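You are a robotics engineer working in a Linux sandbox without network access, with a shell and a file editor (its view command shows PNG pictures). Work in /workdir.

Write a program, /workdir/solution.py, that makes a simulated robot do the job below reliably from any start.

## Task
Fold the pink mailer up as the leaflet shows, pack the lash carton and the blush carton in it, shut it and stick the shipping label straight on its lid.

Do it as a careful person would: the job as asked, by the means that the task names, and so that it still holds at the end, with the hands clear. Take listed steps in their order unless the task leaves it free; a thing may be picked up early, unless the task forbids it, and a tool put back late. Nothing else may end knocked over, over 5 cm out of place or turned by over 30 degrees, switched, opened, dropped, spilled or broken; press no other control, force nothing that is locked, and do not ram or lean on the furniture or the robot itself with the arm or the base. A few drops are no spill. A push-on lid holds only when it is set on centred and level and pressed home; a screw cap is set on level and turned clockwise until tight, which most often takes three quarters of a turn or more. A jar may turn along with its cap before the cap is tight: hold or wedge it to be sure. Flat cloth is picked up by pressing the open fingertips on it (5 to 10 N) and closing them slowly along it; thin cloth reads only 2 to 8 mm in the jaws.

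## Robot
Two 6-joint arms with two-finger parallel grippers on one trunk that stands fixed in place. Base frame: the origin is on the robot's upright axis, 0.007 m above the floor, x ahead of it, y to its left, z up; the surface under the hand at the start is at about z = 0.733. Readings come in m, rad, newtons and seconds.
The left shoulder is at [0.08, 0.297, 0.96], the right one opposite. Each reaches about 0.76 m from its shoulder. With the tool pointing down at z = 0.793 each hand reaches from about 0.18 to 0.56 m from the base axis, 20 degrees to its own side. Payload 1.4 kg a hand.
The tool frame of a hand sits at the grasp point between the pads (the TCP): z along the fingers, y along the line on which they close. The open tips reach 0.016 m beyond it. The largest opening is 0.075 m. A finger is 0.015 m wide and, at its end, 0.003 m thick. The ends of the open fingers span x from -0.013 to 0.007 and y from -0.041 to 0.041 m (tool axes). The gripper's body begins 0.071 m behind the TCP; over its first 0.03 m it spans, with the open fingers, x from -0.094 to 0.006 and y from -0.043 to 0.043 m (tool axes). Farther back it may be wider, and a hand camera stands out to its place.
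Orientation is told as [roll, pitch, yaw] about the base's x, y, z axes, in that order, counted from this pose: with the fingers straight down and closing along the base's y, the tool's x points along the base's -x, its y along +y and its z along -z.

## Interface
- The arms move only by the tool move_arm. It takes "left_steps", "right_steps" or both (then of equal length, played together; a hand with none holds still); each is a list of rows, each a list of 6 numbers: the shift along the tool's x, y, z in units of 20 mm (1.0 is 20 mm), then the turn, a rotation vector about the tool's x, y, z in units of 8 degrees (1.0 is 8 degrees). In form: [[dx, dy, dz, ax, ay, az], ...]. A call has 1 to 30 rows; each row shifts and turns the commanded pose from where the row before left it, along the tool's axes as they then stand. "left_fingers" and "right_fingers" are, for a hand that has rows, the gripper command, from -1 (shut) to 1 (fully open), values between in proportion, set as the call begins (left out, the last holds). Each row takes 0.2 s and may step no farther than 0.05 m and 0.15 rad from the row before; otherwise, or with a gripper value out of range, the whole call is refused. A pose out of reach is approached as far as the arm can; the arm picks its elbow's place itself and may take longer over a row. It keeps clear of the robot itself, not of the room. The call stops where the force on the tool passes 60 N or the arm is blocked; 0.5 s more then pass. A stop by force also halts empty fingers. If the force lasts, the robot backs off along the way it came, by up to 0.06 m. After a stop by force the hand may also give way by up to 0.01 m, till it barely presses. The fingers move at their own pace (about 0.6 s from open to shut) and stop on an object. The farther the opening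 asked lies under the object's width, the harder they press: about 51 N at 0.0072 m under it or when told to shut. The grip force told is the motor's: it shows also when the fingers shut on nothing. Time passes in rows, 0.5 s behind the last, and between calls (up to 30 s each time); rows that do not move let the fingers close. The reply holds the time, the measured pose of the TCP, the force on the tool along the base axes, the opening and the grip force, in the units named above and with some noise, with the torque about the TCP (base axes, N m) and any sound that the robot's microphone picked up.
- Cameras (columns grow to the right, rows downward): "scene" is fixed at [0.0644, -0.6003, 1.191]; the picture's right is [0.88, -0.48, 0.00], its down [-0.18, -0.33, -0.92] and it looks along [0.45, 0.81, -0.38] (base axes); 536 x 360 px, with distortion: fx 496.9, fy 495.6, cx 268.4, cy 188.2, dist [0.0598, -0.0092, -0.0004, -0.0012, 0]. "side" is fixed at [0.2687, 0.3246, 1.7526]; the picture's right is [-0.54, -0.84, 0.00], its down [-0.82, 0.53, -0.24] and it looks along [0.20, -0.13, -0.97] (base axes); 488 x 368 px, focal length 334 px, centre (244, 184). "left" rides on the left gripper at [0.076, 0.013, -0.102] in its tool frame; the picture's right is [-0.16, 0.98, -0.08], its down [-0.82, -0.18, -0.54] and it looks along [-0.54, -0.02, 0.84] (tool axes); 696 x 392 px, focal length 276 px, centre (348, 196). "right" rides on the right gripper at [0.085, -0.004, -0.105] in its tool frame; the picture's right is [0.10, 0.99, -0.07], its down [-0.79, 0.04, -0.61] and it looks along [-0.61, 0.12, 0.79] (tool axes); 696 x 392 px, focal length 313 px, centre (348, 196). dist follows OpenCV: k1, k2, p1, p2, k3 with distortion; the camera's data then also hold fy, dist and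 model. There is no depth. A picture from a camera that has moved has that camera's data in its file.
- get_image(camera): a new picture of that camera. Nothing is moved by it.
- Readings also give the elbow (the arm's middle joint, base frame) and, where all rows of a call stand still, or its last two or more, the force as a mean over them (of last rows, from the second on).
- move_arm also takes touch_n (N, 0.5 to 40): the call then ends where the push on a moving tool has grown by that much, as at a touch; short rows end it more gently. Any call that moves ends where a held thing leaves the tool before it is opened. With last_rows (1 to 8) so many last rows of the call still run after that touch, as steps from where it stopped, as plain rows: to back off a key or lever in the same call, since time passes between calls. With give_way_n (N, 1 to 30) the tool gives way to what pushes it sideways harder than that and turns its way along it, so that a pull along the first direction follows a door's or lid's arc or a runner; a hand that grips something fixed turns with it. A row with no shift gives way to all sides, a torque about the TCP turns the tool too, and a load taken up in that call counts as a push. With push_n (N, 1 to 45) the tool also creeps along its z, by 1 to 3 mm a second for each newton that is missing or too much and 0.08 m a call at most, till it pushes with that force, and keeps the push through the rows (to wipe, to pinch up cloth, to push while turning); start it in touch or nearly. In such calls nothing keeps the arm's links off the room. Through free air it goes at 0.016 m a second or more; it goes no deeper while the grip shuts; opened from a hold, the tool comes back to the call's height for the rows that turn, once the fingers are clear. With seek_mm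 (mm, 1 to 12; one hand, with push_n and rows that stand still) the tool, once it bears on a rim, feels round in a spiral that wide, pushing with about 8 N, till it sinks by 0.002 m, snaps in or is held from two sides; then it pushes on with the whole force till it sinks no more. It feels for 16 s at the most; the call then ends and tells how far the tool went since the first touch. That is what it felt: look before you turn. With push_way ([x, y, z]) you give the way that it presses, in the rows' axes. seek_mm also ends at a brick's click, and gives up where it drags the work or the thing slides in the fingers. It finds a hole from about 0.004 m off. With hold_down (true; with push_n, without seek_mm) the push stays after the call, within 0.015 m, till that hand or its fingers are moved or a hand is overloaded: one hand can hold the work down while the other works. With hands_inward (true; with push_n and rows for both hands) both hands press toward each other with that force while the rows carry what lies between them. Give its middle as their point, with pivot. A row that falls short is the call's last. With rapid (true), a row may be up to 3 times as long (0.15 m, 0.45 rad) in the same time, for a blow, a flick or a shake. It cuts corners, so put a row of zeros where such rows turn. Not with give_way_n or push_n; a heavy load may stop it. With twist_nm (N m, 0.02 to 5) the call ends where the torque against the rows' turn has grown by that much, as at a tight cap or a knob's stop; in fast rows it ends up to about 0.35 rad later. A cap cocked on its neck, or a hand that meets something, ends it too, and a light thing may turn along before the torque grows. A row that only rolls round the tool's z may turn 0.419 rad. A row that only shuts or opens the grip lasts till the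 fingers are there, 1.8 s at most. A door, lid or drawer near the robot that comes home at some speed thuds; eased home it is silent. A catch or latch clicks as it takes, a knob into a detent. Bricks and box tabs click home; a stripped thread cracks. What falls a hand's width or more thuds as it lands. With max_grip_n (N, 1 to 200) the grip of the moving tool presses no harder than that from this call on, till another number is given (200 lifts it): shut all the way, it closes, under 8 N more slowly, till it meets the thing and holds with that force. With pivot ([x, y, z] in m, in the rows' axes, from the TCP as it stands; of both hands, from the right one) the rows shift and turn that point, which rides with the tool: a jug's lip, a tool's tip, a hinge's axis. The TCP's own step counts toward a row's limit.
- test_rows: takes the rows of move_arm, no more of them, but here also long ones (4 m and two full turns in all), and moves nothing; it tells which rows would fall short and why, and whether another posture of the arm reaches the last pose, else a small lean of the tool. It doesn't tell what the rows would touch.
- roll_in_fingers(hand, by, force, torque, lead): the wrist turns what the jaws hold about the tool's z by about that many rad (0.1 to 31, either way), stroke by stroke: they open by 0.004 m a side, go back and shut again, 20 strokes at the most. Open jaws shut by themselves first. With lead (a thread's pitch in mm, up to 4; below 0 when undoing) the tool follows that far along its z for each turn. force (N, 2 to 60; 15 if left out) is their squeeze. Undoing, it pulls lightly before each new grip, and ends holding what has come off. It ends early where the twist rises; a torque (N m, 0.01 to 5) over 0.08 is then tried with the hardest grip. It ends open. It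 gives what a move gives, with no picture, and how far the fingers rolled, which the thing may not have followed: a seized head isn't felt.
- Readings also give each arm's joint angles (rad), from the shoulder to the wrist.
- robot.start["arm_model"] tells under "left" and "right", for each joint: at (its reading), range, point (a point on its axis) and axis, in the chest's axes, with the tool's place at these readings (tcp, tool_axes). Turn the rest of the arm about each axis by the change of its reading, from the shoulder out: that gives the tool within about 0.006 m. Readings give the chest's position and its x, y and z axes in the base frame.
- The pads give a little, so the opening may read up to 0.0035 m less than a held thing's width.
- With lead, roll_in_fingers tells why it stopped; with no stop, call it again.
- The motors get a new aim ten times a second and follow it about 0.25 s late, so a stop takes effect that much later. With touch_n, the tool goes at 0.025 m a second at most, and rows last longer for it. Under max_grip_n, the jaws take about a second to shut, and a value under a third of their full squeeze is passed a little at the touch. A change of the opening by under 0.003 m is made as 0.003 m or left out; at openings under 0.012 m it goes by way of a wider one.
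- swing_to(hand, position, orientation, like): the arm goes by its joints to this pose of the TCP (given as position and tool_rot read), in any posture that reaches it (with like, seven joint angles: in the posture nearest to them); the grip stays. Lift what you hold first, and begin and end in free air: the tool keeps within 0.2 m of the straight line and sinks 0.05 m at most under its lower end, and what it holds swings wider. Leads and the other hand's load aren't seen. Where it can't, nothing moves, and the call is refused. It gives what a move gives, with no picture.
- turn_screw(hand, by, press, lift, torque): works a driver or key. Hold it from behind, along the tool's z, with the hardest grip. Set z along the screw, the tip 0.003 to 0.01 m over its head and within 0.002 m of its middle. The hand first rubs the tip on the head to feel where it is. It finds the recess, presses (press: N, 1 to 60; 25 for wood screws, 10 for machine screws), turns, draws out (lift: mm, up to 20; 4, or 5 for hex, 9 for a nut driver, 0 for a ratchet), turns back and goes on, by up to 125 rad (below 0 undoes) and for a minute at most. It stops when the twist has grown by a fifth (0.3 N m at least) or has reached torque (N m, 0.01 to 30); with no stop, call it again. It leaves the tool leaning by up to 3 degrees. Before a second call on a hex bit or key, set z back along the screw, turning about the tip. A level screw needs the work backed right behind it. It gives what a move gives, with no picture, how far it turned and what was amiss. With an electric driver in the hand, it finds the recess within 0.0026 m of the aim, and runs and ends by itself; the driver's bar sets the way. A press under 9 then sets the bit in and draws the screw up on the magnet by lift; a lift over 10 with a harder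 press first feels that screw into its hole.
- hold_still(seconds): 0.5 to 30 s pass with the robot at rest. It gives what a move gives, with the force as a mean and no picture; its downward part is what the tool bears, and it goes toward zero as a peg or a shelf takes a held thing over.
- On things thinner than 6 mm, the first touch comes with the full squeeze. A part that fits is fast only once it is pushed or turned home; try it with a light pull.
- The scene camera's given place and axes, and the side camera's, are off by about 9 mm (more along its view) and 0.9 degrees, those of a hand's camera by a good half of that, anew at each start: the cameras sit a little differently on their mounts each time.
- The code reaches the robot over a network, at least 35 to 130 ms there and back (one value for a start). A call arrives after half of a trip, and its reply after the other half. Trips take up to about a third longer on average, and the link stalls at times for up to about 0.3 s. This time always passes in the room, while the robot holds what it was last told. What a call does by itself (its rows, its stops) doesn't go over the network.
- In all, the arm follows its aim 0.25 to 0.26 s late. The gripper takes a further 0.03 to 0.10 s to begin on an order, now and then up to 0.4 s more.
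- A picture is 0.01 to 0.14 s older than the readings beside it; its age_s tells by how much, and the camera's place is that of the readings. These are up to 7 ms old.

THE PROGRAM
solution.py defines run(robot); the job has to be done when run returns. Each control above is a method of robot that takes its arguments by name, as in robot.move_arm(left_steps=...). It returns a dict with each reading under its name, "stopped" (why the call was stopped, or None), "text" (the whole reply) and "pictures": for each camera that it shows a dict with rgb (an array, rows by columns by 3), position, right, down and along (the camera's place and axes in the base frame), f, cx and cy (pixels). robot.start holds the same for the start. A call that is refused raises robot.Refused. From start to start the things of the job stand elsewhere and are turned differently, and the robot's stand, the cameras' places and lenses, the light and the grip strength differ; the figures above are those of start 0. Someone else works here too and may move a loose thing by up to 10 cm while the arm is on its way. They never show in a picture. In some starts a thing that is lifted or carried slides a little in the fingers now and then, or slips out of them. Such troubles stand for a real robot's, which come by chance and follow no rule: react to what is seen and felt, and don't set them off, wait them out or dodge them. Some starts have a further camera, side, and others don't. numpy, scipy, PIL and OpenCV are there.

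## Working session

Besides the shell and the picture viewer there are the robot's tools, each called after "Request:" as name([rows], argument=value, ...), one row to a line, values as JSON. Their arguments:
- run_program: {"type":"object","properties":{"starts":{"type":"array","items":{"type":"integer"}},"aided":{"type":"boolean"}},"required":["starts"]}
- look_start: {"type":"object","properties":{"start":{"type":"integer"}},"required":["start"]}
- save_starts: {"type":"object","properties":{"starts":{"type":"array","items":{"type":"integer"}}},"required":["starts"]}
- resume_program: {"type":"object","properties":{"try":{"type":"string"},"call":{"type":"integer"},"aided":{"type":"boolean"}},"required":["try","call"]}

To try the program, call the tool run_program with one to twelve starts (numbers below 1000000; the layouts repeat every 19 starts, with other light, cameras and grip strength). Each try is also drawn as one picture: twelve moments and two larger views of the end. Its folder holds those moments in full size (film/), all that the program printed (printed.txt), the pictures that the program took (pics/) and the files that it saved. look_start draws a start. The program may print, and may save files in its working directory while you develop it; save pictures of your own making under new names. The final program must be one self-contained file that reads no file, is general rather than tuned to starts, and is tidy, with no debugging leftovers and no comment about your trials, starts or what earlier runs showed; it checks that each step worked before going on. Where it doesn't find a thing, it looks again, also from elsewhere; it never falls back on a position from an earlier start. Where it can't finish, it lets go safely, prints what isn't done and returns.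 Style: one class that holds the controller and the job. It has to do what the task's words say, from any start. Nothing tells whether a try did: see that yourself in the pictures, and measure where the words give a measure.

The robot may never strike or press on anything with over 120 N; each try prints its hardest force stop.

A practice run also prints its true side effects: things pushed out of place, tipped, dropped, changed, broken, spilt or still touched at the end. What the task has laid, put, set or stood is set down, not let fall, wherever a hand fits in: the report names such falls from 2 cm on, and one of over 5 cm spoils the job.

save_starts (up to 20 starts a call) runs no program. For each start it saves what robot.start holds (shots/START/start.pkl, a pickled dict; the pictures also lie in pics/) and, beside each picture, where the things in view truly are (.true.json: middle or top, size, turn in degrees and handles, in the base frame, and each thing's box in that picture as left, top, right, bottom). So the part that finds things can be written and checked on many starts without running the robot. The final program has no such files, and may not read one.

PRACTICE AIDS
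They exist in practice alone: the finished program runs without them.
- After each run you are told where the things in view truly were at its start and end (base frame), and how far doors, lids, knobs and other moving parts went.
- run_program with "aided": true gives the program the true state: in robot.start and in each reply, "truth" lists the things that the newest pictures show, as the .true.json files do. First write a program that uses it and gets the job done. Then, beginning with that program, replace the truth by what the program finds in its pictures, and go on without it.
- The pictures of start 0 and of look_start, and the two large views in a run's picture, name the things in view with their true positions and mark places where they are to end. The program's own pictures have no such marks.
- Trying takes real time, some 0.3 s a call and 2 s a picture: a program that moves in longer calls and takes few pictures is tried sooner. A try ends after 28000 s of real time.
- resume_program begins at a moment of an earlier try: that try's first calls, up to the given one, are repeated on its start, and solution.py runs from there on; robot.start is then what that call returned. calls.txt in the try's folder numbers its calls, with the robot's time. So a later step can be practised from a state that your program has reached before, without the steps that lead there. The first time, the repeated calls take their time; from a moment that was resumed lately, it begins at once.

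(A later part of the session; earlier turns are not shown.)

```bash
cd /workdir && cat src/b_core.py src/d_plan.py
```

```text
class MailerJob:
    """The controller of both arms and the job that they do."""

    def __init__(self, robot):
        self.robot = robot
        self.reading = robot.start
        self.aim = {hand: self.read_tool(hand) for hand in SIDE}
        self.errors = {hand: np.zeros(12) for hand in SIDE}
        self.trim = {hand: np.zeros(6) for hand in SIDE}
        self.goal = {hand: (self.aim[hand] @ pose(TIP), SLACK) for hand in SIDE}
        self.load = {hand: SLACK for hand in SIDE}
        pictures = robot.start["pictures"]
        self.mount = {hand: invert(self.aim[hand]) @ camera_pose(pictures[hand]) for hand in SIDE}
        self.fixed_eye = {name: camera_pose(pictures[name]) for name in pictures if name not in SIDE}
        self.table = 740.0
        self.middle = 0.0
        self.box = self.held = pose((400, 0, self.table))
        self.label = self.corner = None
        self.cartons, self.places, self.way_back = {}, {}, {}
        self.rolled, self.adrift = set(), set()
        self.angles = dict.fromkeys(PANELS, 0.0)
        self.heard = []
        self.colours, self.unhidden = {}, {}

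    # ---------------------------------------------------------------- readings

    def read_tool(self, hand):
        rot = Rotation.from_euler("xyz", self.reading[hand + "_tool_rot"]).as_matrix() @ DOWN
        return pose(1000 * np.asarray(self.reading[hand + "_position"]), rot)

    def read_joints(self, hand):
        return arm_joints(hand, self.read_tool(hand))[0]

    def tool(self, hand):
        joints = self.read_joints(hand)
        if self.goal[hand][1].any():
            joints -= GIVE * (arm_joints(hand, self.aim[hand])[0] - self.trim[hand] - joints)
        return true_tool(hand, joints, self.errors[hand])

    def tip(self, hand):
        """The pose of the point midway between the fingertips."""
        return self.tool(hand) @ pose(TIP)

    def opening(self, hand):
        return 1000 * self.reading[hand + "_gripper_width"]

    def force(self, hand):
        return np.asarray(self.reading[hand + "_wrist_force"], float)

    def look(self, camera):
        view = dict(self.robot.get_image(camera=camera)["pictures"][camera], name=camera)
        if camera in SIDE:
            view.update(joints=self.read_joints(camera), eye=self.tool(camera) @ self.mount[camera])
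        else:
            view.update(eye=self.fixed_eye[camera])
        return view

    # ---------------------------------------------------------------- motion

    def motor_joints(self, hand, tip):
        """The joint readings at which the fingertips truly have this pose."""
        wanted = tip @ pose(-TIP)
        target = arm_joints(hand, wanted)[0]
        joints = target
        for _ in range(2):
            joints = joints + target - arm_joints(hand, true_tool(hand, joints, self.errors[hand]))[0]
        return joints

    def command(self, hand, tip, push):
        """The tool pose to ask for, so that the soft arm has its fingertips at tip while they push with push."""
        possible = within_reach(hand, tip, self.read_joints(hand))
        gap = invert(tip) @ possible
        if np.linalg.norm(gap[:3, 3]) > 10 or np.linalg.norm(to_rotvec(gap[:3, :3])) > 0.5:
            raise RuntimeError(f"the {hand} hand can't reach {tip[:3, 3].round()}")
        bent(self, hand, gap)
        joints = self.motor_joints(hand, possible)
        joints += self.trim[hand] + joint_torques(arm_frames(hand, joints), tip[:3, 3], *push) * (1 + GIVE) / STIFFNESS
        return arm_frames(hand, np.clip(joints, LOW + 0.04, HIGH - 0.04))[6]

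    def braced(self, hand, tip, push):
        """The path point at which a hand that holds the mailer down meets the other hand's sideways push."""
        here, force = self.goal[hand][0], -0.8 * push[0] * [1, 1, 0]
        twist = np.cross((tip - here)[:3, 3], force) * [0, 0, self.opening(hand) > 1]
        return here, self.load[hand] + [force, twist]

    def move(self, fingers=None, speed=150, squeeze=None, **paths):
        """Takes the hands together through lists of (fingertip pose, push), at most at speed in mm/s.

        A hand that has no list and holds the mailer down pushes back against the other.
        """
        self.load.update({hand: path[-1][1] for hand, path in paths.items()})
        for hand in set(SIDE) - set(paths):
            if self.load[hand][0, 2] < 0.1 - HOLD and self.goal[hand][0][2, 3] < self.table + 60:
                paths[hand] = [self.braced(hand, *point) for point in paths[OTHER[hand]]]
        stops = {hand: [] for hand in paths}
        for index in range(max(map(len, paths.values()))):
            goals = {hand: path[min(index, len(path) - 1)] for hand, path in paths.items()}
            count = 1
            for hand, (tip, push) in goals.items():
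                step = invert(self.goal[hand][0]) @ tip
                count = max(count, np.linalg.norm(step[:3, 3]) / (0.2 * speed),
                            np.linalg.norm(to_rotvec(step[:3, :3])) / 0.125,
                            np.linalg.norm(push[0] - self.goal[hand][1][0]) / 6)
            count = int(np.ceil(count))
            for hand, (tip, push) in goals.items():
                start, load = self.goal[hand]
                stops[hand] += [self.command(hand, on_the_way(hand, start, tip, i / count), load + (push - load) * i / count)
                                for i in range(1, count + 1)]
                self.goal[hand] = (tip, push)
        options = {hand + "_fingers": width / 37.5 - 1 for hand, width in (fingers or {}).items()}
        self.send(stops, options if squeeze is None else dict(options, max_grip_n=squeeze))

    def send(self, stops, options):
        """Turns commanded tool poses into rows and plays them; a call that ends as the jaws' load gives way goes on."""
        rows, served = {hand: [] for hand in stops}, []
        for index, aims in enumerate(zip(*stops.values())):
            steps = [invert(self.aim[hand]) @ aim for hand, aim in zip(stops, aims)]
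            count = int(max(max(np.linalg.norm(s[:3, 3]) / 48, np.linalg.norm(to_rotvec(s[:3, :3])) / 0.147)
                            for s in steps)) + 1
            served += [index] * count
            for hand, aim, step in zip(stops, aims, steps):
                spin = to_rotvec(step[:3, :3]) / count
                rows[hand] += [np.r_[from_rotvec(-i * spin) @ step[:3, 3] / count / 20, spin / (8 * DEG)].tolist()
                               for i in range(count)]
                self.aim[hand] = aim
        for first in range(0, len(served), 30):
            self.note(self.robot.move_arm(**{h + "_steps": r[first:first + 30] for h, r in rows.items()}, **options))
            why = self.reading["stopped"] or ("out of reach" if "out of reach" in self.reading["text"] else None)
            if why:
                self.aim.update({hand: self.read_tool(hand) for hand in stops})
                self.adrift |= set(stops)
                slip = re.search(r"row (\d+).*left the tool", why)
                if slip:
                    index = served[first + int(slip[1]) - 1]
                    return self.send({hand: aims[index:] for hand, aims in stops.items()}, options)
                for hand in stops:
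                    self.goal[hand], self.trim[hand], self.load[hand] = (self.tip(hand), SLACK), np.zeros(6), SLACK
                raise RuntimeError(f"a move fell short ({why})")

    def anchor(self, hand):
        """In free air, brings the arm's own command back in step with the aim; a stop leaves them apart."""
        place, rot = self.aim[hand][:3, 3] / 1000, Rotation.from_matrix(self.aim[hand][:3, :3] @ DOWN).as_euler("xyz")
        with suppress(self.robot.Refused):
            self.note(self.robot.swing_to(hand=hand, position=place.tolist(), orientation=rot.tolist(),
                                          like=list(self.reading[hand + "_joint angles"])))
            self.adrift.remove(hand)

    def note(self, reply):
        self.reading = reply
        self.heard += [line for line in reply["text"].splitlines() if "click" in line or "thud" in line]

    def settle(self, *hands, within=1.0):
        """In free air, corrects the commands for what friction and weight keep the hands from their goals."""
        for _ in range(3):
            off = [h for h in hands if np.linalg.norm(self.tip(h)[:3, 3] - self.goal[h][0][:3, 3]) > within]
            if not off:
                break
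            for hand in off:
                miss = self.motor_joints(hand, self.goal[hand][0]) - self.read_joints(hand)
                self.trim[hand] = np.clip(self.trim[hand] + 0.8 * miss, -0.04, 0.04)
            self.move(**{hand: [self.goal[hand]] for hand in off})


    # ---------------------------------------------------------------- making room

    def feeder_gap(self, balls):
        """How far the nearest of the balls is from the feeder and its label."""
        return np.inf if self.label is None else block_gap(balls, self.label @ pose((0, 28, -37)), (61, 71, 38))

    def ease(self, hand, *points):
        """How far, roughly in mm, path points stay from the arm's limits, its body and the feeder; 25 is ample."""
        least = 25
        for tip, _ in points:
            joints, room = arm_joints(hand, tip @ pose(-TIP))
            frames = arm_frames(hand, joints)
            least = min(least, 100 * room - 7, body_gap(frames), self.feeder_gap(arm_balls(frames)))
        return least

    def plan_places(self):
        """Chooses the mailer's pose for each stage: as far right as the feeder lets it and the right hand be."""
        def first_clear(x, heading, least, most, points, margin):
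            for y in np.arange(least, most + 1, 10):
                frame = level_pose(x, y, self.table, (heading - 90) * DEG)
                if self.feeder_gap(np.c_[carry(frame, points), np.zeros(len(points))]) > margin:
                    break
            return frame

        depth = np.clip(carry(self.box, OUTLINE)[:, 0].max() - 295, 345, 400)
        self.places = {"flat": first_clear(depth, 10, max(0, self.middle), 160, OUTLINE, 35),
                       "right": first_clear(420, 0, 50, 220, RIGHT_SWEEP, 26),
                       "left": first_clear(415, 2, 30, 110, [(206, -60, 0), (190, 60, 0)], 42)}
        self.places["lid"] = pose((30, 0, 0)) @ self.places["left"]
        for x in (425, 440, 455):
            self.places["walls"] = first_clear(x, 2, 40, 150, OUTLINE, 50)
            if self.table_margin(carry(self.places["walls"], (-160, -82, 0))) > 25:
                break

    def room_for(self, name, frame, size):
        """How far a carton at a frame is from all that the blank will sweep, the other carton and the table's edge."""
        points = carry(frame, [(x, y, 0) * np.r_[size, 0] for x in (-0.5, 0, 0.5) for y in (-0.5, 0.5)])
        other, other_size = self.cartons["blush" if name == "lash" else "lash"]
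        hubs = np.array([carry(place, HUB) for place in (self.box, *self.places.values())])
        return min(np.linalg.norm(points[:, None] - hubs, axis=2).min() - 260, self.table_margin(points) - 10,
                   block_gap(np.c_[points, np.zeros(6)], other, np.r_[other_size / 2, 20]) - 35)

    def in_nook(self, hand, nook, facing, poses):
        """The path on which a fingertip goes down by a nook of the blank, bears into it and takes it through poses."""
        seat, out = np.array([*nook[:2], 0]), slant(90, nook[2])
        inward = unit(unit([*facing[:2], 0] - seat) - 0.5 * out)

        def point(frame, off=0, z=0, press=0, squeeze=0, lead=0):
            place = carry(frame, seat + off * out + [0, 0, z])
            x, y = place[:2] - [60, 300 * SIDE[hand]]
            rot = hand_rot(-4 * SIDE[hand], min(0, 470 - np.hypot(x, y)) / 6, np.arctan2(y, x) / DEG / 2)
            return spot(BASE, place, rot, lead + frame[:3, :3] @ (squeeze * inward - [0, 0, press]))

        path = [point(poses[0], 9, z) for z in (70, 10)] + [point(poses[0], 9, 0, 1), point(poses[0], 7, 0, 4), point(poses[0], 0, 0, 4, 1)]
        path += [point(b, 0, 0, 4, 1, 4 * unit(carry(b, seat) - carry(a, seat))) for a, b in zip(poses, poses[1:])]
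        return path + [point(poses[-1], 10, 0, 1, -1), point(poses[-1], 22, 15), point(poses[-1], 22, 70)]

    def slide_blank(self, target):
        """Takes the flat blank between two fingertips and slides it toward a pose, as far as one stroke goes."""
        swing, start, end = wrap(yaw_of(target) - yaw_of(self.box)), carry(self.box, HUB), carry(target, HUB)
        strokes = []
        for part in {np.clip(swing, -limit * DEG, limit * DEG) for limit in (0, 25, 40, 55, 75)}:
            poses = []
            for share in np.linspace(0, 1, 7):
                nearer = 35 * share * min(1, abs(swing - share * part) / 0.4)
                hub = start + min(1, 1.5 * share) * (end - start) - [nearer, 0, 0]
                poses.append(level_pose(*hub, yaw_of(self.box) + share * part) @ pose(-HUB))
            for pair in NOOKS:
                left, right = sorted(pair, key=lambda nook: -poses[3][1, :2] @ nook[:2])
                paths = {"left": self.in_nook("left", left, right, poses), "right": self.in_nook("right", right, left, poses)}
                abreast = min(frame[1, :2] @ unit(np.subtract(left[:2], right[:2])) for frame in poses)
                ease = min(self.ease(hand, *path[::3]) for hand, path in paths.items()) if abreast > 0.5 else -200
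                ease = min(ease, 2 * self.table_margin([tip[:3, 3] for path in paths.values() for tip, _ in path[2:-3]]) - 10)
                strokes.append((min(ease, 10) + 20 * abreast + 25 * abs(part) - 20 * (part == 0), paths, poses[-1]))
        score, paths, self.box = max(strokes, key=lambda stroke: stroke[0])
        self.move(fingers={hand: 0 for hand in SIDE}, speed=200, **{hand: path[:2] for hand, path in paths.items()})
        self.settle(*SIDE, within=2); status(self, "over", *SIDE)
        self.move(speed=100, **{hand: path[2:-3] for hand, path in paths.items()}); status(self, f"slid {score:.0f} to {yaw_of(self.box) / DEG + 90:.0f}", *SIDE)
        for _ in range(2):
            lags = {hand: (self.goal[hand][0] - self.tip(hand))[:3, 3] * [1, 1, 0] for hand in SIDE}
            if max(map(np.linalg.norm, lags.values())) > 10:
                self.move(**{hand: [(self.goal[hand][0], self.goal[hand][1] + [np.clip(0.18 * lag, -6, 6), (0, 0, 0)])]
                             for hand, lag in lags.items()}); status(self, "slid on", *SIDE)
        self.move(**{hand: path[-3:] for hand, path in paths.items()})

    def bring_blank(self):
        """Slides the flat blank until it lies with its lid away from the robot and its left back ear in reach."""
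        target = self.places["flat"]
        for stroke in range(10):
            off = (self.box - target)[:2, 3]
            if (abs(wrap(yaw_of(target) - yaw_of(self.box))) < (6 + stroke) * DEG and -25 < off[1] < 60 and off[0] > -15
                    and carry(self.box, (-147, 88, 0))[0] < 480 + 2 * stroke):
                return
            self.slide_blank(target)
            self.locate(SIDE)
        raise RuntimeError("the flat mailer could not be slid into place")
```

```bash
cd /workdir && cat src/f_pack.py src/f_lid.py; cat x.sh r.sh g.sh last.sh m.sh b.sh mk.py
```

```text
    # ---------------------------------------------------------------- the cartons

    def on_carton(self, frame, grasp, up=0, press=0):
        """The path point for the left hand that has a carton in its jaws; grasp tells its lean and place along it."""
        return spot(frame, (grasp[1], 0, 8 + up), aimed(slant(grasp[0], 0), (-1, 0, 0)), (0, 0, -press))

    def choose_grasp(self, name):
        """The carton's frame, turned so that the fingers lean along its x, and the grasp that suits the arm best."""
        frame, size = self.cartons[name]
        other, other_size = self.cartons["blush" if name == "lash" else "lash"]

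        def merit(option):
            turned, (lean, along), short = option
            fingers = np.c_[carry(turned, [(along, side * (size[1] / 2 + 15), 0) for side in (-1, 1)]), [8, 8]]
            return (min(self.ease("left", *(self.on_carton(*option[:2], up) for up in (0, 40))),
                        15 + block_gap(fingers, other, np.r_[other_size / 2, 20])) - abs(lean - 18) / 2 - short)

        return max(((frame @ level_pose(0, 0, 0, yaw * DEG), (lean, 8 - short - 0.55 * (size[0] - size[1])), short)
                    for yaw in range(0, 360, 180 if name == "lash" else 90)
                    for lean in range(0, 49, 6) for short in (0, 16)), key=merit)[:2]

    def pick_carton(self, name, frame, grasp, above=50, play=24, lift=32):
        """Lifts a carton a little; gives the grasp as it came out, or None if the jaws don't hold it."""
        width = min(75, self.cartons[name][1][1] + play)
        self.move(fingers={"left": width}, speed=200, left=[self.on_carton(frame, grasp, up) for up in (above, 25)])
        self.settle("left", within=2); status(self, f"over {grasp}", "left")
        self.move(speed=80, left=[self.on_carton(frame, grasp)])
        self.grip("left", 8); status(self, "grip", "left")
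        grasp = grasp[0], carry(invert(frame), self.tip("left")[:3, 3])[0]
        if self.holds(name):
            self.way_back["left"] = [self.on_carton(frame, grasp, up) for up in (80, 0)]
            self.move(left=[self.on_carton(frame, grasp, lift)]); status(self, "up", "left")
        if self.holds(name):
            return grasp
        self.way_back.clear()
        self.move(fingers={"left": width}, left=[self.goal["left"]] * 3 + [self.on_carton(frame, grasp, above)])
        return None

    def holds(self, name):
        return -9 < self.opening("left") - self.cartons[name][1][1] < 7

    def set_carton_down(self, name, frame, grasp, way):
        """Carries the held carton along path points and sets it down at a frame; tells whether it stayed in the jaws."""
        for point in way:
            self.move(left=[point])
            if not self.holds(name):
                self.cartons[name] = (pose((*self.tip("left")[:2, 3], self.table)), self.cartons[name][1])
                self.way_back.clear()
                return False
        self.move(speed=40, left=[self.on_carton(frame, grasp, 6)])
        self.settle("left", within=2)
        self.move(speed=40, left=[self.on_carton(frame, grasp, 0, 1)]); status(self, "down", "left")
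        self.way_back.clear()
        self.cartons[name] = (frame, self.cartons[name][1])
        self.move(fingers={"left": self.opening("left") + 10}, left=[self.on_carton(frame, grasp, up) for up in (0, 0, 0, 85)])
        return True

    def park_carton(self, name, grasp):
        """Sets the held carton down where it is out of the way and easy to take again."""
        size, here = self.cartons[name][1], self.tip("left")[:3, 3]

        def merit(frame):
            points = self.on_carton(frame, grasp), self.on_carton(frame, (18, grasp[1]))
            return min(self.room_for(name, frame, size), self.ease("left", *points)) - np.linalg.norm(frame[:3, 3] - here) / 100

        frame = max((level_pose(x, y, self.table, np.arctan2(y - 300, x - 60))
                     for x in range(280, 620, 20) for y in range(240, 620, 20)), key=merit)
        return self.set_carton_down(name, frame, grasp, [self.on_carton(frame, grasp, 32)])

    def clear_room(self):
        """Moves the cartons that lie where the blank is going to be."""
        for _ in range(5):
            name = min(CARTONS, key=lambda key: self.room_for(key, *self.cartons[key]))
            if self.room_for(name, *self.cartons[name]) > -12:
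                break
            self.find_carton(name)
            grasp = self.pick_carton(name, *self.choose_grasp(name))
            if grasp:
                self.park_carton(name, grasp)

    def slot(self, name):
        """A carton's frame in the tray: the two lie end to end across its middle, clear of the lid's wings and tuck flap."""
        x = self.cartons["blush"][1][0] / 2 + 4 if name == "lash" else 2 - self.cartons["lash"][1][0] / 2
        return self.box @ pose((x, 2, CARD))

    def bring_carton(self, name):
        """Takes a carton from the table to its slot, or first to where it can be taken more steeply."""
        self.find_carton(name)
        grasp = self.pick_carton(name, *self.choose_grasp(name))
        if grasp and grasp[0] > 24:
            self.park_carton(name, grasp)
        elif grasp:
            way = [self.on_carton(self.box @ pose((x, -10, CARD)), grasp, up) for x, up in ((-220, 40), (-170, 78))]
            way += [self.on_carton(self.slot(name) @ pose((-7, 0, 0)), grasp, up) for up in (78, 6)]
            self.set_carton_down(name, self.slot(name), grasp, way)

    def shift_carton(self, name):
        """Takes a carton that lies askew in the tray to its slot."""
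        frame, size = self.cartons[name]
        yaw = yaw_of(self.box) + wrap(yaw_of(frame) - yaw_of(self.box), np.pi if name == "lash" else np.pi / 2)
        grasp = self.pick_carton(name, level_pose(*frame[:3, 3], yaw), (18, 8 - 0.55 * (size[0] - size[1])), 75, 16, 6)
        if grasp:
            self.set_carton_down(name, self.slot(name), grasp, [])

    def look_into_tray(self):
        """Notes the cartons that lie in the tray; gives for each how far it juts out toward a wing, the tuck flap or the other's slot."""
        self.move(speed=200, left=[self.shifted("left", (0, 0, max(0, 95 - self.place_of("left")[2])))])
        view, = self.look_from(left=self.near("left", (-14, -26, 122), (0, 0, -1), (-1, -1, 0)))
        before, juts = self.box, {}
        if self.fit_mailer([self.evidence(view)], []) > 0.08 or np.linalg.norm((self.box - before)[:2, 3]) > 25:
            self.box = before
            raise RuntimeError("the tray is not where it was")
        for name, side in zip(CARTONS, (1, -1)):
            frame, _ = self.measure_carton(view, name, self.box @ pose((0, 0, CARD))) or (BASE, None)
            if (np.abs(carry(invert(self.box), frame[:3, 3])[:2]) < (85, 50)).all():
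                size = self.cartons[name][1]
                corners = carry(invert(self.slot(name)) @ frame, np.c_[size * list(product((-0.5, 0.5), repeat=2)), np.zeros(4)])
                outward = side * corners[:, 0]
                juts[name] = max(outward.max() - size[0] / 2, -outward.min() - size[0] / 2 - 4, -corners[:, 1].min() - 42)
                self.cartons[name] = (frame, size); dprint(name, carry(invert(self.box), frame[:3, 3]), round(wrap(yaw_of(frame) - yaw_of(self.box), np.pi / 2) / DEG), size, _, juts[name])
        self.move(speed=220, left=[self.aside("left")]); cartons(self)
        return juts

    # ---------------------------------------------------------------- the lid

    def aside(self, hand):
        """A path point beside the tray from which the hand can go in clear of the open lid."""
        return self.near(hand, (-180, -50, 120), slant(40, 0), (-1, -0.4, 0))

    def turned(self, hand):
        """A path point beside the tray, half way round from aside to the hand's pose at the wing."""
        return self.near(hand, (-190, 20, 130), slant(45, 0))

    def behind_wing(self, hand, lid, angle, push=0, gap=3, radius=41, width=66, y=168, pitch=0.0):
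        """The path point at which a hand's open jaws are astride the wing, with the rear finger on its outside."""
        frame = self.panel("left wing", lid=lid + 2.5 * push * np.cos(angle * DEG), wing=angle)
        force = frame[:3, :3] @ [-push * max(0, 0.4 - angle / 200) * (radius > 0), 0, push]
        return self.near(hand, carry(frame, (-87.2 - radius, y + angle / 12, -gap)), slant(42, 0) + [0, pitch, 0], (1, 0, 0), force, (0, width / 2, 0))

    def raise_lid(self, hand):
        """Pushes the lid upright from behind."""
        lid = self.angles["lid"]
        point = lambda angle, push, gap, radius=-12: self.behind_wing(hand, angle, 0, push, gap, radius, y=190, pitch=0.15)
        self.move(fingers={hand: 66}, speed=200, **{hand: [self.turned(hand), point(lid, 0, 22, 70), point(lid, 0, 22)]}); status(self, "at", hand)
        self.move(speed=100, **{hand: [point(lid / 2, 3, 3), point(0, 4, 3), point(7, 4, 3)]}); status(self, "pushed", hand)
        self.move(**{hand: [point(0, 0, 20), point(0, 0, 22, 80)]}); status(self, "off", hand)

    def fold_wing(self, hand):
        """Pushes a wing round with one finger and squeezes it on the lid, so that it springs back to square."""
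        point = lambda *args: self.behind_wing(hand, self.angles["lid"], *args)
        self.move(fingers={hand: 66}, speed=200, **{hand: [self.turned(hand), point(0, 0, 22, 85), point(0, 0, 20)]}); status(self, "at", hand); snap(self, "t")
        self.move(speed=100, **{hand: [point(a, 4) for a in (15, 40, 65, 90)]}); status(self, 90, hand); snap(self, "t")
        self.move(speed=100, **{hand: [point(a, 3) for a in (115, 135)]}); status(self, 135, hand); snap(self, "t f")
        self.move(fingers={hand: 0}, squeeze=200, **{hand: [point(a, 0, 2, 38, w) for a, w in ((135, 50), (145, 26), (170, 10), (170, 10))]}); status(self, 170, hand); snap(self, "t")
        self.move(fingers={hand: 66}, **{hand: [point(170, 0, 2, 38, 10), point(150, 0, 2, 34, 36), point(120, 0, 2, 34, 66), point(80, 0, 40, 34, 66), self.turned(hand), self.aside(hand)]}); status(self, "off", hand)

    def fold_tuck(self, hand):
        def point(angle, lid, back=0):
            along = slant(90, -65)
            return self.near(hand, (-55, 258, CARD / 2) - back * along, along, (-1, 0, 0), on=self.panel("tuck", lid=lid, tuck=angle))
        lid = self.angles["lid"]
        self.move(fingers={hand: 36}, speed=200, **{hand: [self.near(hand, (-170, 10, 220), slant(35, 10), (-1, 0, 0)), self.near(hand, (-115, carry(self.panel("lid"), (0, 270, 0))[1], 215), slant(30, 0), (-1, 0, 0)), point(0, lid)]}); status(self, "at", hand)
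        self.grip_card(hand, "tuck flap")
        self.move(**{hand: [point(a, -5) for a in (20, 45, 70, 92)]}); status(self, 90, hand)
        self.move(**{hand: [point(70, -3), point(45, 0)]}); status(self, 45, hand)
        self.move(fingers={hand: 36}, **{hand: [point(45, 0, back) for back in (0, 0, 50)]}); status(self, "off", hand)

    def shut_lid(self, hand):
        """Takes the corner of lid and tuck between the jaws, swings it in behind the front wall and presses the lid home."""
        def point(panel, radius, lid, tuck, pitch, width, press, gap=0, push=0):
            place = carry(self.panel(panel, lid=lid, tuck=tuck), (-20, 229.2 + radius, -gap))
            return self.near(hand, place, slant(pitch, 90) + [0.42, 0, 0], (-1, 0, 0), (0, push, -press), (0, np.sign(radius) * width / 2, 0))
        on_tuck = lambda lid, tuck, pitch, press, push=0, gap=0: point("tuck", 46, lid, tuck, pitch, 66, press, gap, push)
        on_lid = lambda lid, pitch, width, press, gap=0: point("lid", -34, lid, 0, pitch, width, press, gap)
        other, lid, tuck = OTHER[hand], self.angles["lid"], self.angles["tuck"]
        behind = lambda x=-55, y=64.5, z=40, push=0: self.near(other, (x, y, z), slant(42, 0), push=(0, -push, 0))
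        self.move(fingers={other: 0}, speed=200, **{other: [behind(-150, 75, 80), behind(y=75), behind()]})
        self.settle(other); status(self, "behind", other)
        self.move(fingers={hand: 66}, **{hand: [point("tuck", 75, lid, tuck, 25, 66, 0, 20), on_tuck(lid, tuck, 20, 0, gap=12)]}); self.settle(hand); status(self, "over", hand)
        self.move(speed=80, **{hand: [on_tuck(6, 55, 15, 2), on_tuck(8, 72, 10, 4, 0.5), on_tuck(6, 88, 5, 6, 2.2)], other: [behind(), behind(), behind(push=0.8)]}); status(self, 88, hand)
        self.move(speed=80, **{hand: [on_tuck(5, 100, -3, 6.5, 3), on_tuck(5, 112, -8, 6.5, 3)], other: [behind(push=1.2)]}); status(self, "bent", hand); snap(self, "L", 1.2, (0, 0, 120))
        self.move(fingers={hand: 44}, squeeze=200, **{hand: [on_lid(10, -10, 44, 3)] * 2, other: [behind()]}); status(self, "grip", hand); snap(self, "L", 1.2, (0, 0, 120))
        self.move(speed=80, **{hand: [on_lid(a, a - 20, 44, 5) for a in (20, 35, 50)]}); status(self, 50, hand); snap(self, "L", 1.2, (0, 0, 120))
        self.move(speed=80, **{hand: [on_lid(a, a - 20, 44, 5) for a in (60, 68)]}); status(self, 68, hand); snap(self, "L", 1.2, (0, 0, 120))
        self.move(fingers={hand: 48}, **{hand: [on_lid(70, 12, 48, 4.5)]}); status(self, 70, hand); snap(self, "L", 1.2, (0, 0, 120))
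        self.move(fingers={hand: 70}, **{hand: [on_lid(72, 0, 70, 4.5)]}); status(self, 72, hand); snap(self, "L", 1.2, (0, 0, 120))
        self.move(speed=60, **{hand: [on_lid(91, 10, 70, 8)]}); status(self, "shut", hand)
        self.note(self.robot.hold_still(seconds=7)); status(self, "held", hand)
        self.move(**{hand: [on_lid(91, 10, 70, 0, gap) for gap in (0, 70)]}); status(self, "off", hand)
        self.move(speed=200, **{other: [self.shifted(other, by) for by in ((-40, 10, 0), (-90, 10, 100))]})

#!/bin/bash
# x.sh run from to : log lines between two call numbers
awk -v a=$2 -v b=$3 '/^\[/{n=substr($1,2)+0} n>=a&&n<=b' /workdir/runs/$1/out.txt | grep -vE "\] seen|\[.stops so far: .*. *\]$" | sed -E "s/ F\[[^]]*\]//g; s/^\[([0-9]+) [0-9.]+\]/\1/; s/ (${H:-lbe|lfe|llw|l})=-?[0-9]+//g; s/\[ /[/g" | tr -s ' ' | cut -c1-${W:-150}
#!/bin/bash
# r.sh run 'tag regex' : compact lines for steps
for d in /workdir/runs/$1*; do echo "## ${d##*/}"; grep -E "\] ($2) |click|TROUBLE" $d/out.txt | sed -E "s/ F\[[^]]*\]//g; s/^\[([0-9]+) [0-9.]+\]/\1/; s/ (${H:-lbe|lfe|rbe|rfe|llw|rlw|l})=-?[0-9]+//g; s/ [rl]ow=(89|90)//g; s/ box\[[^]]*\] -?[0-9]+//; s/\[ +/[/g; s/.*click.*/CLICK/; s/TROUBLE.*/TROUBLE/; s/ BENT.*//" | tr -s ' ' | head -${N:-99} | sed -z 's/\n\(CLICK\|TROUBLE\)/ \1/g'; done
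#!/bin/bash
sed -E "s, \\| .*,," | grep -E "^##|seen|TROUBLE|FAILED|DONE|Error|took|lash |blush |slip|on lid|==${1:+|$1}" | grep -v "^$" | sed -E 's/ F\[[^]]*\]//g; s/ \| .*//; s/ [rl](be|fe|iw|ow|wt)=(8[6-9]|9[0-4])//g' | tr -s ' ' | cut -c1-${W:-170} | sed -z 's/\n== state/ ==/g'
#!/bin/bash
cd /workdir; n=$(ls runs | tail -1 | cut -d_ -f1); for d in runs/${n}_*; do echo "## $d"; cat $d/out.txt; done; date
#!/bin/bash
cd /workdir; ./build.sh dev/e30.py && python3 rep.py "$@" | sed 's/[LR].tip>floor:[12].//; s/box. *-*0 -*0 -*0. -*0//' | cut -c1-400
#!/bin/bash
# b.sh K : dev build that runs K steps
cd /workdir; K=$1 ./build.sh dev/e30.py
# mk.py run call : make a kept state for any call of a run
import sys,pickle,glob,numpy as np
run='runs/'+sys.argv[1]; n=int(sys.argv[2])
L=pickle.load(open(run+'/log.pkl','rb'))
fs=[f for f in sorted(glob.glob(run+'/state_*.pkl'),key=lambda f:int(f.split('state_')[1].split('_')[0])) if int(f.split('state_')[1].split('_')[0])<n]
first=open(run+'/out.txt').readline()
_,tag,d=pickle.load(open(fs[-1] if fs else first.split()[1],'rb'))
for name,k,r,st in L:
    if r.get('n',0)<=n and st:
        d.update({a:b for a,b in pickle.loads(st).items() if b is not None}); has='load' in pickle.loads(st)
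        if 'left_position' in r: d['reading']={k:v for k,v in r.items() if k!='pictures'}
if not has: d['load']={h:(g[1]*[[0,0,1],[1,1,0]] if g[1][0,2]<-12 else g[1]) for h,g in d['goal'].items()}
pickle.dump((n,sys.argv[3] if len(sys.argv)>3 else tag,d),open(f'{run}/state_{n}_mid.pkl','wb')); print(d['reading']['time'],d['load'])
```

```bash
cd /workdir && ls runs/100_start313 | head -30; cat runs/100_start313/printed.txt | tail -5; python3 - <<'E'
import pickle,numpy as np
L=pickle.load(open('runs/100_start313/log.pkl','rb'))
prev=None
for name,k,r,st in L:
    n=r.get('n',0)
    if 330<=n<=382 and 'left_gripper_width' in r:
        print(n,name,{a:(round(b,2) if isinstance(b,float) else b) for a,b in k.items() if 'steps' not in a},len(k.get('left_steps',[])),round(r['left_gripper_width']*1e3,1),r['left_finger_force'],r['stopped'])
E
```

```text
calls.txt
film
film.png
log.pkl
out.txt
pics
printed.txt
solution.py
state_139_walls.pkl
state_218_rside.pkl
state_32_cal.pkl
state_330_lside.pkl
state_380_packed.pkl
state_416_wing1.pkl
state_448_tuck.pkl
state_471_shut.pkl
state_500_label.pkl
state_83_placed.pkl
Trouble while folding the left side: the inner wall did not lock.
331 move_arm {} 0 0.0 38.8 None
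332 move_arm {} 1 0.0 38.0 None
333 move_arm {'left_fingers': 1.0} 5 75.1 0.0 None
335 move_arm {} 7 75.1 0.1 None
336 move_arm {'left_fingers': 1.0} 13 75.1 0.0 None
338 move_arm {'left_fingers': np.float64(0.85)} 3 69.4 0.0 None
339 move_arm {} 1 69.4 0.1 None
340 move_arm {} 1 69.4 0.0 None
341 move_arm {} 1 69.4 0.0 None
342 move_arm {} 2 69.4 0.0 None
343 move_arm {'left_fingers': -1.0, 'max_grip_n': 8} 4 43.2 6.4 None
344 move_arm {} 2 43.2 6.3 None
345 move_arm {} 16 43.2 6.9 None
346 move_arm {} 3 43.2 6.2 None
347 move_arm {} 7 43.2 6.0 None
348 move_arm {} 3 43.2 6.9 None
349 move_arm {} 1 43.2 6.4 None
350 move_arm {} 1 43.2 6.1 None
351 move_arm {} 1 43.2 6.3 None
352 move_arm {'left_fingers': 0.42} 6 53.0 0.1 None
353 move_arm {} 1 53.0 0.0 None
354 move_arm {'left_fingers': 1.0} 7 75.1 0.0 None
356 move_arm {} 7 75.1 0.0 None
357 move_arm {'left_fingers': 1.0} 13 75.1 0.0 None
359 move_arm {'left_fingers': np.float64(0.93)} 3 72.1 0.1 None
360 move_arm {} 1 72.1 0.0 None
361 move_arm {} 2 72.1 0.1 None
362 move_arm {'left_fingers': -1.0, 'max_grip_n': 8} 4 48.3 6.0 None
363 move_arm {} 2 48.3 6.1 None
364 move_arm {} 16 48.3 5.8 None
365 move_arm {} 3 48.3 5.7 None
366 move_arm {} 4 48.3 6.1 None
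367 move_arm {} 3 48.3 5.7 None
368 move_arm {} 1 48.3 5.9 None
369 move_arm {} 1 48.3 6.0 None
370 move_arm {} 1 48.3 5.9 None
371 move_arm {'left_fingers': 0.55} 6 58.1 0.0 None
372 move_arm {} 1 58.1 0.1 None
373 move_arm {'left_fingers': 1.0} 7 75.1 0.0 None
375 move_arm {} 7 75.1 0.1 None
376 move_arm {'left_fingers': -1.0, 'right_fingers': -1.0} 6 51.0 0.1 None
381 move_arm {'right_fingers': 0.12} 0 0.0 0.1 None
382 move_arm {} 0 0.0 0.0 None
```

```bash
cd /workdir && cat dev/devlib.py | head -120
```

```text
# ======================= development only =======================
import pickle, time, os, sys, traceback
np.set_printoptions(precision=1,suppress=True,linewidth=220)
_f=None; _p=print
def dprint(*a,**k):
    global _f
    if not os.path.basename(os.getcwd())[:3].isdigit(): return _p(*a,**k)
    if _f is None: _f=open('out.txt','w')
    _p(*a,**k,file=_f,flush=True)
class Rec:
    def __init__(s,robot):
        s.rep=None; s.opt={}; s.r=robot; s.start=robot.start; s.Refused=robot.Refused; s.log=[('start',{},robot.start,None)]; s.job=None; s.n=0; s.T={}; s.upd(robot.start)
    def upd(s,r):
        s.fresh={t['name']:t for t in r.get('truth') or []}; s.T.update(s.fresh)
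    def __getattr__(s,name):
        def f(**k):
            r=getattr(s.r,name)(**k); s.n+=1; s.upd(r); q=dict(r); q['n']=s.n
            if q.get('pictures') and not s.rep: q['pictures']={c:{**p,'rgb':cv2.imencode('.png',p['rgb'])[1]} for c,p in q['pictures'].items()}
            s.log.append((name,k,q,pickle.dumps({a:getattr(s.job,a,None) for a in('aim','goal','box','angles','trim','load','held','rolled','cartons','label','way_back','adrift')}) if s.job else None))
            e=[l for l in r['text'].split('\n') if l and not l.startswith(('left_','right_','chest','time','taken','stops so')) and 'joints allow' not in l]
            if e and name!='test_rows': dprint('   !',s.n,r.get('time'),e)
            return r
        return f
    def save(s): pickle.dump(s.log,open('log.pkl','wb'))
TRUE_NAME={k:'pink mailer '+{'front':'front wall','back':'back wall','tuck':'tuck flap'}.get(k,k).replace('outer','outer wall').replace('inner','inner wall').replace('top','wall top').replace('wing','lid wing') for k in PANELS if k!='floor'}
def true_angles(T): return {k:T[n]['now'] for k,n in TRUE_NAME.items() if n in T}
BENT={}
def bent(j,h,g):
    a=np.linalg.norm(to_rotvec(g[:3,:3]))/DEG
    if a>2: BENT[h[0]]=max(BENT.get(h[0],0),round(a))
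def snap(j,*a,**k):
    if j.robot.rep: j.robot.rep.snap(*a,**k)
def short(n): return ''.join(w[0] for w in n.split()[2:])
def true_box(T):
    m=T['pink mailer']; y=m['yaw']*DEG
    for n in('outer wall',):
        a,b=T.get('pink mailer right '+n),T.get('pink mailer left '+n)
        if a and b and 'pivot' in a: d=np.array(a['pivot'])-b['pivot']; y=np.arctan2(d[1],d[0])
    return level_pose(*(np.array(m['centre'])*1e3-[0,0,1.35]),y)
def status(j,tag='',*hands):
    R=j.robot; s=f'[{R.n} {j.reading["time"]}] {tag}'
    for h in hands: s+=f' {h[0]}{(j.box[:3,:3].T@(j.tip(h)-j.goal[h][0])[:3,3]).round()+0} F{(j.box[:3,:3].T@j.force(h)).round()} w{j.opening(h):.1f}'
    if 'pink mailer' in R.fresh and j.box is not None:
        d=invert(j.box)@getattr(j,'gauge',BASE)@true_box(R.fresh); s+=f' box{d[:3,3].round()} {yaw_of(d)/DEG:.0f}'+(f' tilt{R.fresh["pink mailer"]["tilt"]}' if R.fresh["pink mailer"]["tilt"] else '')
    s+=' '+' '.join(f"{short(n)}={t['now']:.0f}" for n,t in sorted(R.fresh.items()) if 'now' in t and abs(t['now'])>2.5)
    if BENT: s+=f' BENT{BENT}'; BENT.clear()
    if R.rep: s+=' | '+' '.join(f'{k}:{f:.0f}'.replace(' ','_') for k,f in R.rep.touch.items() if f>.3); R.rep.touch={}
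    dprint(s.replace('.  ',' ').replace('. ',' ').replace('.]',']').replace('  ',' '))
def keep(j,tag):
    d={k:v for k,v in j.__dict__.items() if k not in('robot',)}; d['reading']={k:v for k,v in d['reading'].items() if k!='pictures'}
    if j.robot.rep: return j.robot.opt.get('nokeep') or pickle.dump((j.robot.rep.state(),d),open(f'/workdir/st/{tag}.pkl','wb'))
    pickle.dump((j.robot.n,tag,d),open(f'state_{j.robot.n}_{tag}.pkl','wb')); dprint('== state',j.robot.n,tag)
def make_job(robot):
    """fresh job, or the kept state that matches a resumed moment"""
    import glob
    R=Rec(robot)
    if robot.start.get('time',1)==0: j=MailerJob(R); R.job=j; return j,None
    st=robot.start; late=st['text'].startswith('taken')
    if late: st=robot.hold_still(seconds=.5)
    for f in sorted(glob.glob('/workdir/runs/*/state_*.pkl'),reverse=True):
        n,tag,d=pickle.load(open(f,'rb')); r=d['reading']
        if f.split('/')[-2].split('_')[1]==os.getcwd().split('_')[-1] and abs(r['time']-st['time'])<.25+3*late and all(np.abs(np.array(r[k])-st[k]).max()<.003 for k in('left_position','right_position')):
            j=MailerJob.__new__(MailerJob); j.__dict__.update(d); upgrade(j); j.robot=R; j.reading=st; R.job=j; R.n=n; dprint('resumed',f); return j,tag
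    raise Exception('no state '+str({k:v for k,v in st.items() if k in ('time','left_position','right_position')}))
def rpy(r,p,y): return Rotation.from_euler('xyz',[r,p,y],degrees=True).as_matrix()@DOWN
def run(robot):
    j,tag=make_job(robot)
    try: experiment(j,tag)
    except Exception: dprint(' <'.join(f'{f.name}:{f.lineno}' for f in traceback.extract_tb(sys.exc_info()[2])[:0:-1]),repr(sys.exc_info()[1])[:150])
    finally: j.robot.save()
def replay(run):
    """job (from the run's or its parent's kept state) and its views"""
    import glob
    L=pickle.load(open(run+'/log.pkl','rb')); fs=sorted(glob.glob(run+'/state_*.pkl'),key=lambda f:int(f.split('state_')[1].split('_')[0]))
    first=open(run+'/out.txt').readline()
    if first.startswith('resumed'): fs=[first.split()[1]]
    j=MailerJob.__new__(MailerJob); j.__dict__.update(pickle.load(open(fs[0],'rb'))[2]); V=[]; T={}
    for name,k,r,st in L:
        if 'left_position' in r: j.reading=r
        if st: j.__dict__.update(pickle.loads(st))
        fresh={t['name']:t for t in r.get('truth') or []}; T={**T,**fresh}
        if name=='get_image':
            c=k['camera']; v=dict(r['pictures'][c],name=c,n=r['n'],T=T,fresh=fresh,reading=j.reading,box=j.box,angles=getattr(j,'angles',None)); v['rgb']=cv2.imdecode(v['rgb'],1)
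            if c in SIDE: v.update(joints=j.read_joints(c),eye=j.tool(c)@j.mount[c])
            else: v['eye']=j.fixed_eye[c]
            V.append(v)
    return j,V,L
def dirn(lean,az): return np.array([np.sin(lean*DEG)*np.cos(az*DEG),np.sin(lean*DEG)*np.sin(az*DEG),-np.cos(lean*DEG)])
def upgrade(j):
    j.__dict__.setdefault('adrift',set()); j.__dict__.setdefault('held',j.box)
    if not hasattr(j,'load'): j.load={h:SLACK for h in SIDE}; j.goal={h:(g[0],SLACK) for h,g in j.goal.items()}
def contacts(j):
    import mujoco
    r=j.robot.rep; f=np.zeros(6); o=[]
    for i in range(r.d.ncon):
        mujoco.mj_contactForce(r.m,r.d,i,f); a,b=sorted(r.gn[x] for x in r.d.contact.geom[i])
        if f[0]>.2 and (a[1]!='.' or 1): o.append(f'{a}/{b}{carry(invert(j.box),r.d.contact.pos[i]*1e3).round()}{j.box[:3,:3].T@r.d.contact.frame[i].reshape(3,3).T@f[:3]}')
    dprint('      ',*o)
OPT={}
def O(k,v): return OPT.get(k,v)
def moments(j):
    r=j.robot.rep; d=r.d; m=r.m
    dprint({k:(round(d.qfrc_passive[m.jnt_dofadr[r.j[i]]],2),round(d.qpos[r.q[i]]/DEG),round(r.peak[i]/DEG)) for i,k in enumerate(r.names) if k in('back','lid','front','left wing')})
    for i,h in enumerate(SIDE): dprint(h,j.read_joints(h)/DEG,np.round(d.actuator_force[8*i:8*i+6]*10),j.trim[h]/DEG)
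def gauge(j):
    if not hasattr(j,'gauge'): j.gauge=j.box@invert(true_box(j.robot.T))
    return j.gauge
def seen(j,doubt,names):
    R=j.robot; nm=lambda k:''.join(w[0] for w in k.split())
    if 'pink mailer' not in R.T: return dprint(f'[{R.n} {j.reading["time"]}] seen {100*doubt:.0f}% {j.box[:2,3].round()} {yaw_of(j.box)/DEG+90:.0f}',*[f'{nm(k)}={j.angles[k]:.0f}' for k in names])
    A=true_angles(R.T); gauge(j); R.fresh=R.T
    status(j,f'seen {100*doubt:.0f}% '+' '.join(f'{nm(k)}{j.angles[k]-A.get(k,0):+.0f}' for k in names if abs(j.angles[k]-A.get(k,0))>3.5))
def troubled(j):
    dprint('TROUBLE',' <'.join(f'{f.name}:{f.lineno}' for f in traceback.extract_tb(sys.exc_info()[2])[:0:-1] if f.name not in('require','send','move')),str(sys.exc_info()[1])[:150])
    j.robot.fails=j.robot.__dict__.get('fails',0)+1
    if j.robot.fails>=O('fails',5): raise Exception('too many')
def true_pose(j,n):
    t=j.robot.T[n]; return gauge(j)@level_pose(*np.array(t['centre'])*1e3,t['yaw']*DEG)
def cartons(j,rel=True):
```

```bash
cd /workdir && python3 - <<'E'
import pickle,numpy as np
from lib import *
L=pickle.load(open('runs/100_start313/log.pkl','rb'))
last=None;T={}
for name,k,r,st in L:
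    n=r.get('n',0)
    fr={t['name']:t for t in r.get('truth') or []};T.update(fr)
    if 'lash carton' in fr and 'pink mailer' in fr and n>340:
        B=true_box(fr);s=''
        for c in('lash carton','blush carton'):
            if c in fr:
                t=fr[c]; p=carry(invert(B),np.array(t['centre'])*1e3); s+=f" {p.round()} y{wrap(t['yaw']*DEG-yaw_of(B),np.pi/2)/DEG:.0f} t{t['tilt']}"
        if s!=last: print(n,s)
        last=s
print(T['lash carton']);print(T['blush carton'])
E
```

```text
341  [-425.  -11.    9.] y23 t0 [-463.  131.    9.] y22 t0
343  [-427.  -12.    9.] y24 t0 [-463.  131.    9.] y22 t0
344  [-427.  -15.   37.] y24 t1 [-463.  131.    9.] y22 t0
345  [-224.   -9.   52.] y1 t1 [-463.  131.    9.] y22 t0
346  [-174.  -12.   84.] y1 t0 [-463.  131.    9.] y22 t0
347  [14.  4. 89.] y1 t1 [-463.  131.    9.] y22 t0
348  [15.  4. 18.] y1 t1 [-463.  131.    9.] y22 t0
349  [20.  4. 15.] y1 t1 [-463.  131.    9.] y22 t0
350  [22.  4. 17.] y1 t1 [-463.  131.    9.] y22 t0
351  [21.  3. 12.] y1 t0 [-463.  131.    9.] y22 t0
357  [21.  4. 12.] y1 t0 [-464.  127.    9.] y22 t0
362  [21.  4. 12.] y1 t0 [-464.  127.    9.] y21 t0
363  [21.  4. 12.] y1 t0 [-462.  123.   35.] y21 t1
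364  [21.  3. 12.] y1 t0 [-224.  -11.   53.] y2 t0
365  [21.  3. 12.] y1 t0 [-174.  -13.   89.] y1 t0
366  [21.  4. 12.] y1 t0 [-61.   1.  92.] y1 t1
367  [21.  3. 12.] y1 t0 [-59.   3.  23.] y1 t1
368  [21.  3. 12.] y1 t0 [-58.   1.  20.] y1 t0
369  [23.  3. 12.] y1 t0 [-53.   4.  21.] y1 t1
370  [23.  3. 12.] y1 t0 [-53.   3.  14.] y1 t0
371  [23.  4. 12.] y1 t0 [-53.   3.  12.] y1 t0
373  [23.  3. 12.] y1 t0 [-53.   3.  12.] y1 t0
383  [23.  3. 11.] y1 t0 [-53.   3.  11.] y1 t0
384  [23.  2. 12.] y1 t3 [-53.   2.  11.] y1 t3
385  [23.  3. 12.] y0 t0 [-53.   3.  12.] y1 t0
391  [24.  3. 11.] y1 t0 [-53.   3.  11.] y0 t0
392  [23.  3. 11.] y1 t0 [-53.   2.  11.] y1 t0
393  [23.  3. 12.] y1 t0 [-54.   2.  12.] y1 t0
402  [23.  2. 11.] y0 t0 [-54.   2.  11.] y0 t0
403  [23.  2. 12.] y0 t0 [-54.   2.  12.] y0 t0
409  [23.  2. 12.] y0 t0 [-53.   2.  12.] y0 t0
419  [24.  3. 12.] y1 t0 [-53.   1.  12.] y1 t0
420  [24.  3. 11.] y1 t0 [-53.   1.  11.] y1 t0
426  [24.  2. 11.] y1 t0 [-53.   1.  11.] y1 t0
427  [24.  2. 11.] y1 t0 [-53.   1.  11.] y2 t0
428  [24.  3. 12.] y1 t0 [-53.   1.  12.] y2 t0
429  [24.  3. 11.] y1 t0 [-53.   1.  11.] y1 t0
430  [24.  1. 11.] y1 t0 [-53.   1.  11.] y1 t0
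431  [24.  2. 11.] y1 t0 [-53.   1.  11.] y1 t0
438  [24.  2. 12.] y1 t0 [-53.   2.  11.] y1 t0
439  [24.  3. 12.] y1 t0 [-53.   1.  11.] y1 t0
440  [24.  3. 11.] y1 t0 [-53.   1.  11.] y1 t0
442  [24.  3. 12.] y1 t0 [-53.   1.  12.] y1 t0
449  [23.  3. 12.] y1 t0 [-54.   1.  12.] y1 t0
450  [24.  2. 12.] y1 t0 [-53.   2.  12.] y1 t0
451  [23.  2. 12.] y1 t0 [-54.   2.  12.] y1 t0
456  [23.  2. 11.] y1 t0 [-54.   2.  11.] y1 t0
458  [23.  2. 12.] y1 t0 [-54.   2.  12.] y1 t0
460  [23.  1. 12.] y1 t0 [-55.   1.  12.] y1 t0
461  [23.  1. 11.] y1 t0 [-55.   1.  11.] y1 t0
462  [23.  2. 12.] y1 t0 [-55.   2.  12.] y1 t0
463  [24.  2. 12.] y1 t0 [-55.   2.  12.] y1 t0
465  [23.  2. 12.] y1 t0 [-55.   2.  12.] y1 t0
{'name': 'lash carton', 'centre': [0.452, 0.004, 0.751], 'size': [0.101, 0.048, 0.018], 'yaw': 93.0, 'tilt': 0, 'foot_top_z': [0.742, 0.76]}
{'name': 'blush carton', 'centre': [0.449, 0.082, 0.751], 'size': [0.05, 0.05, 0.018], 'yaw': -177.0, 'tilt': 0, 'foot_top_z': [0.742, 0.76]}
```

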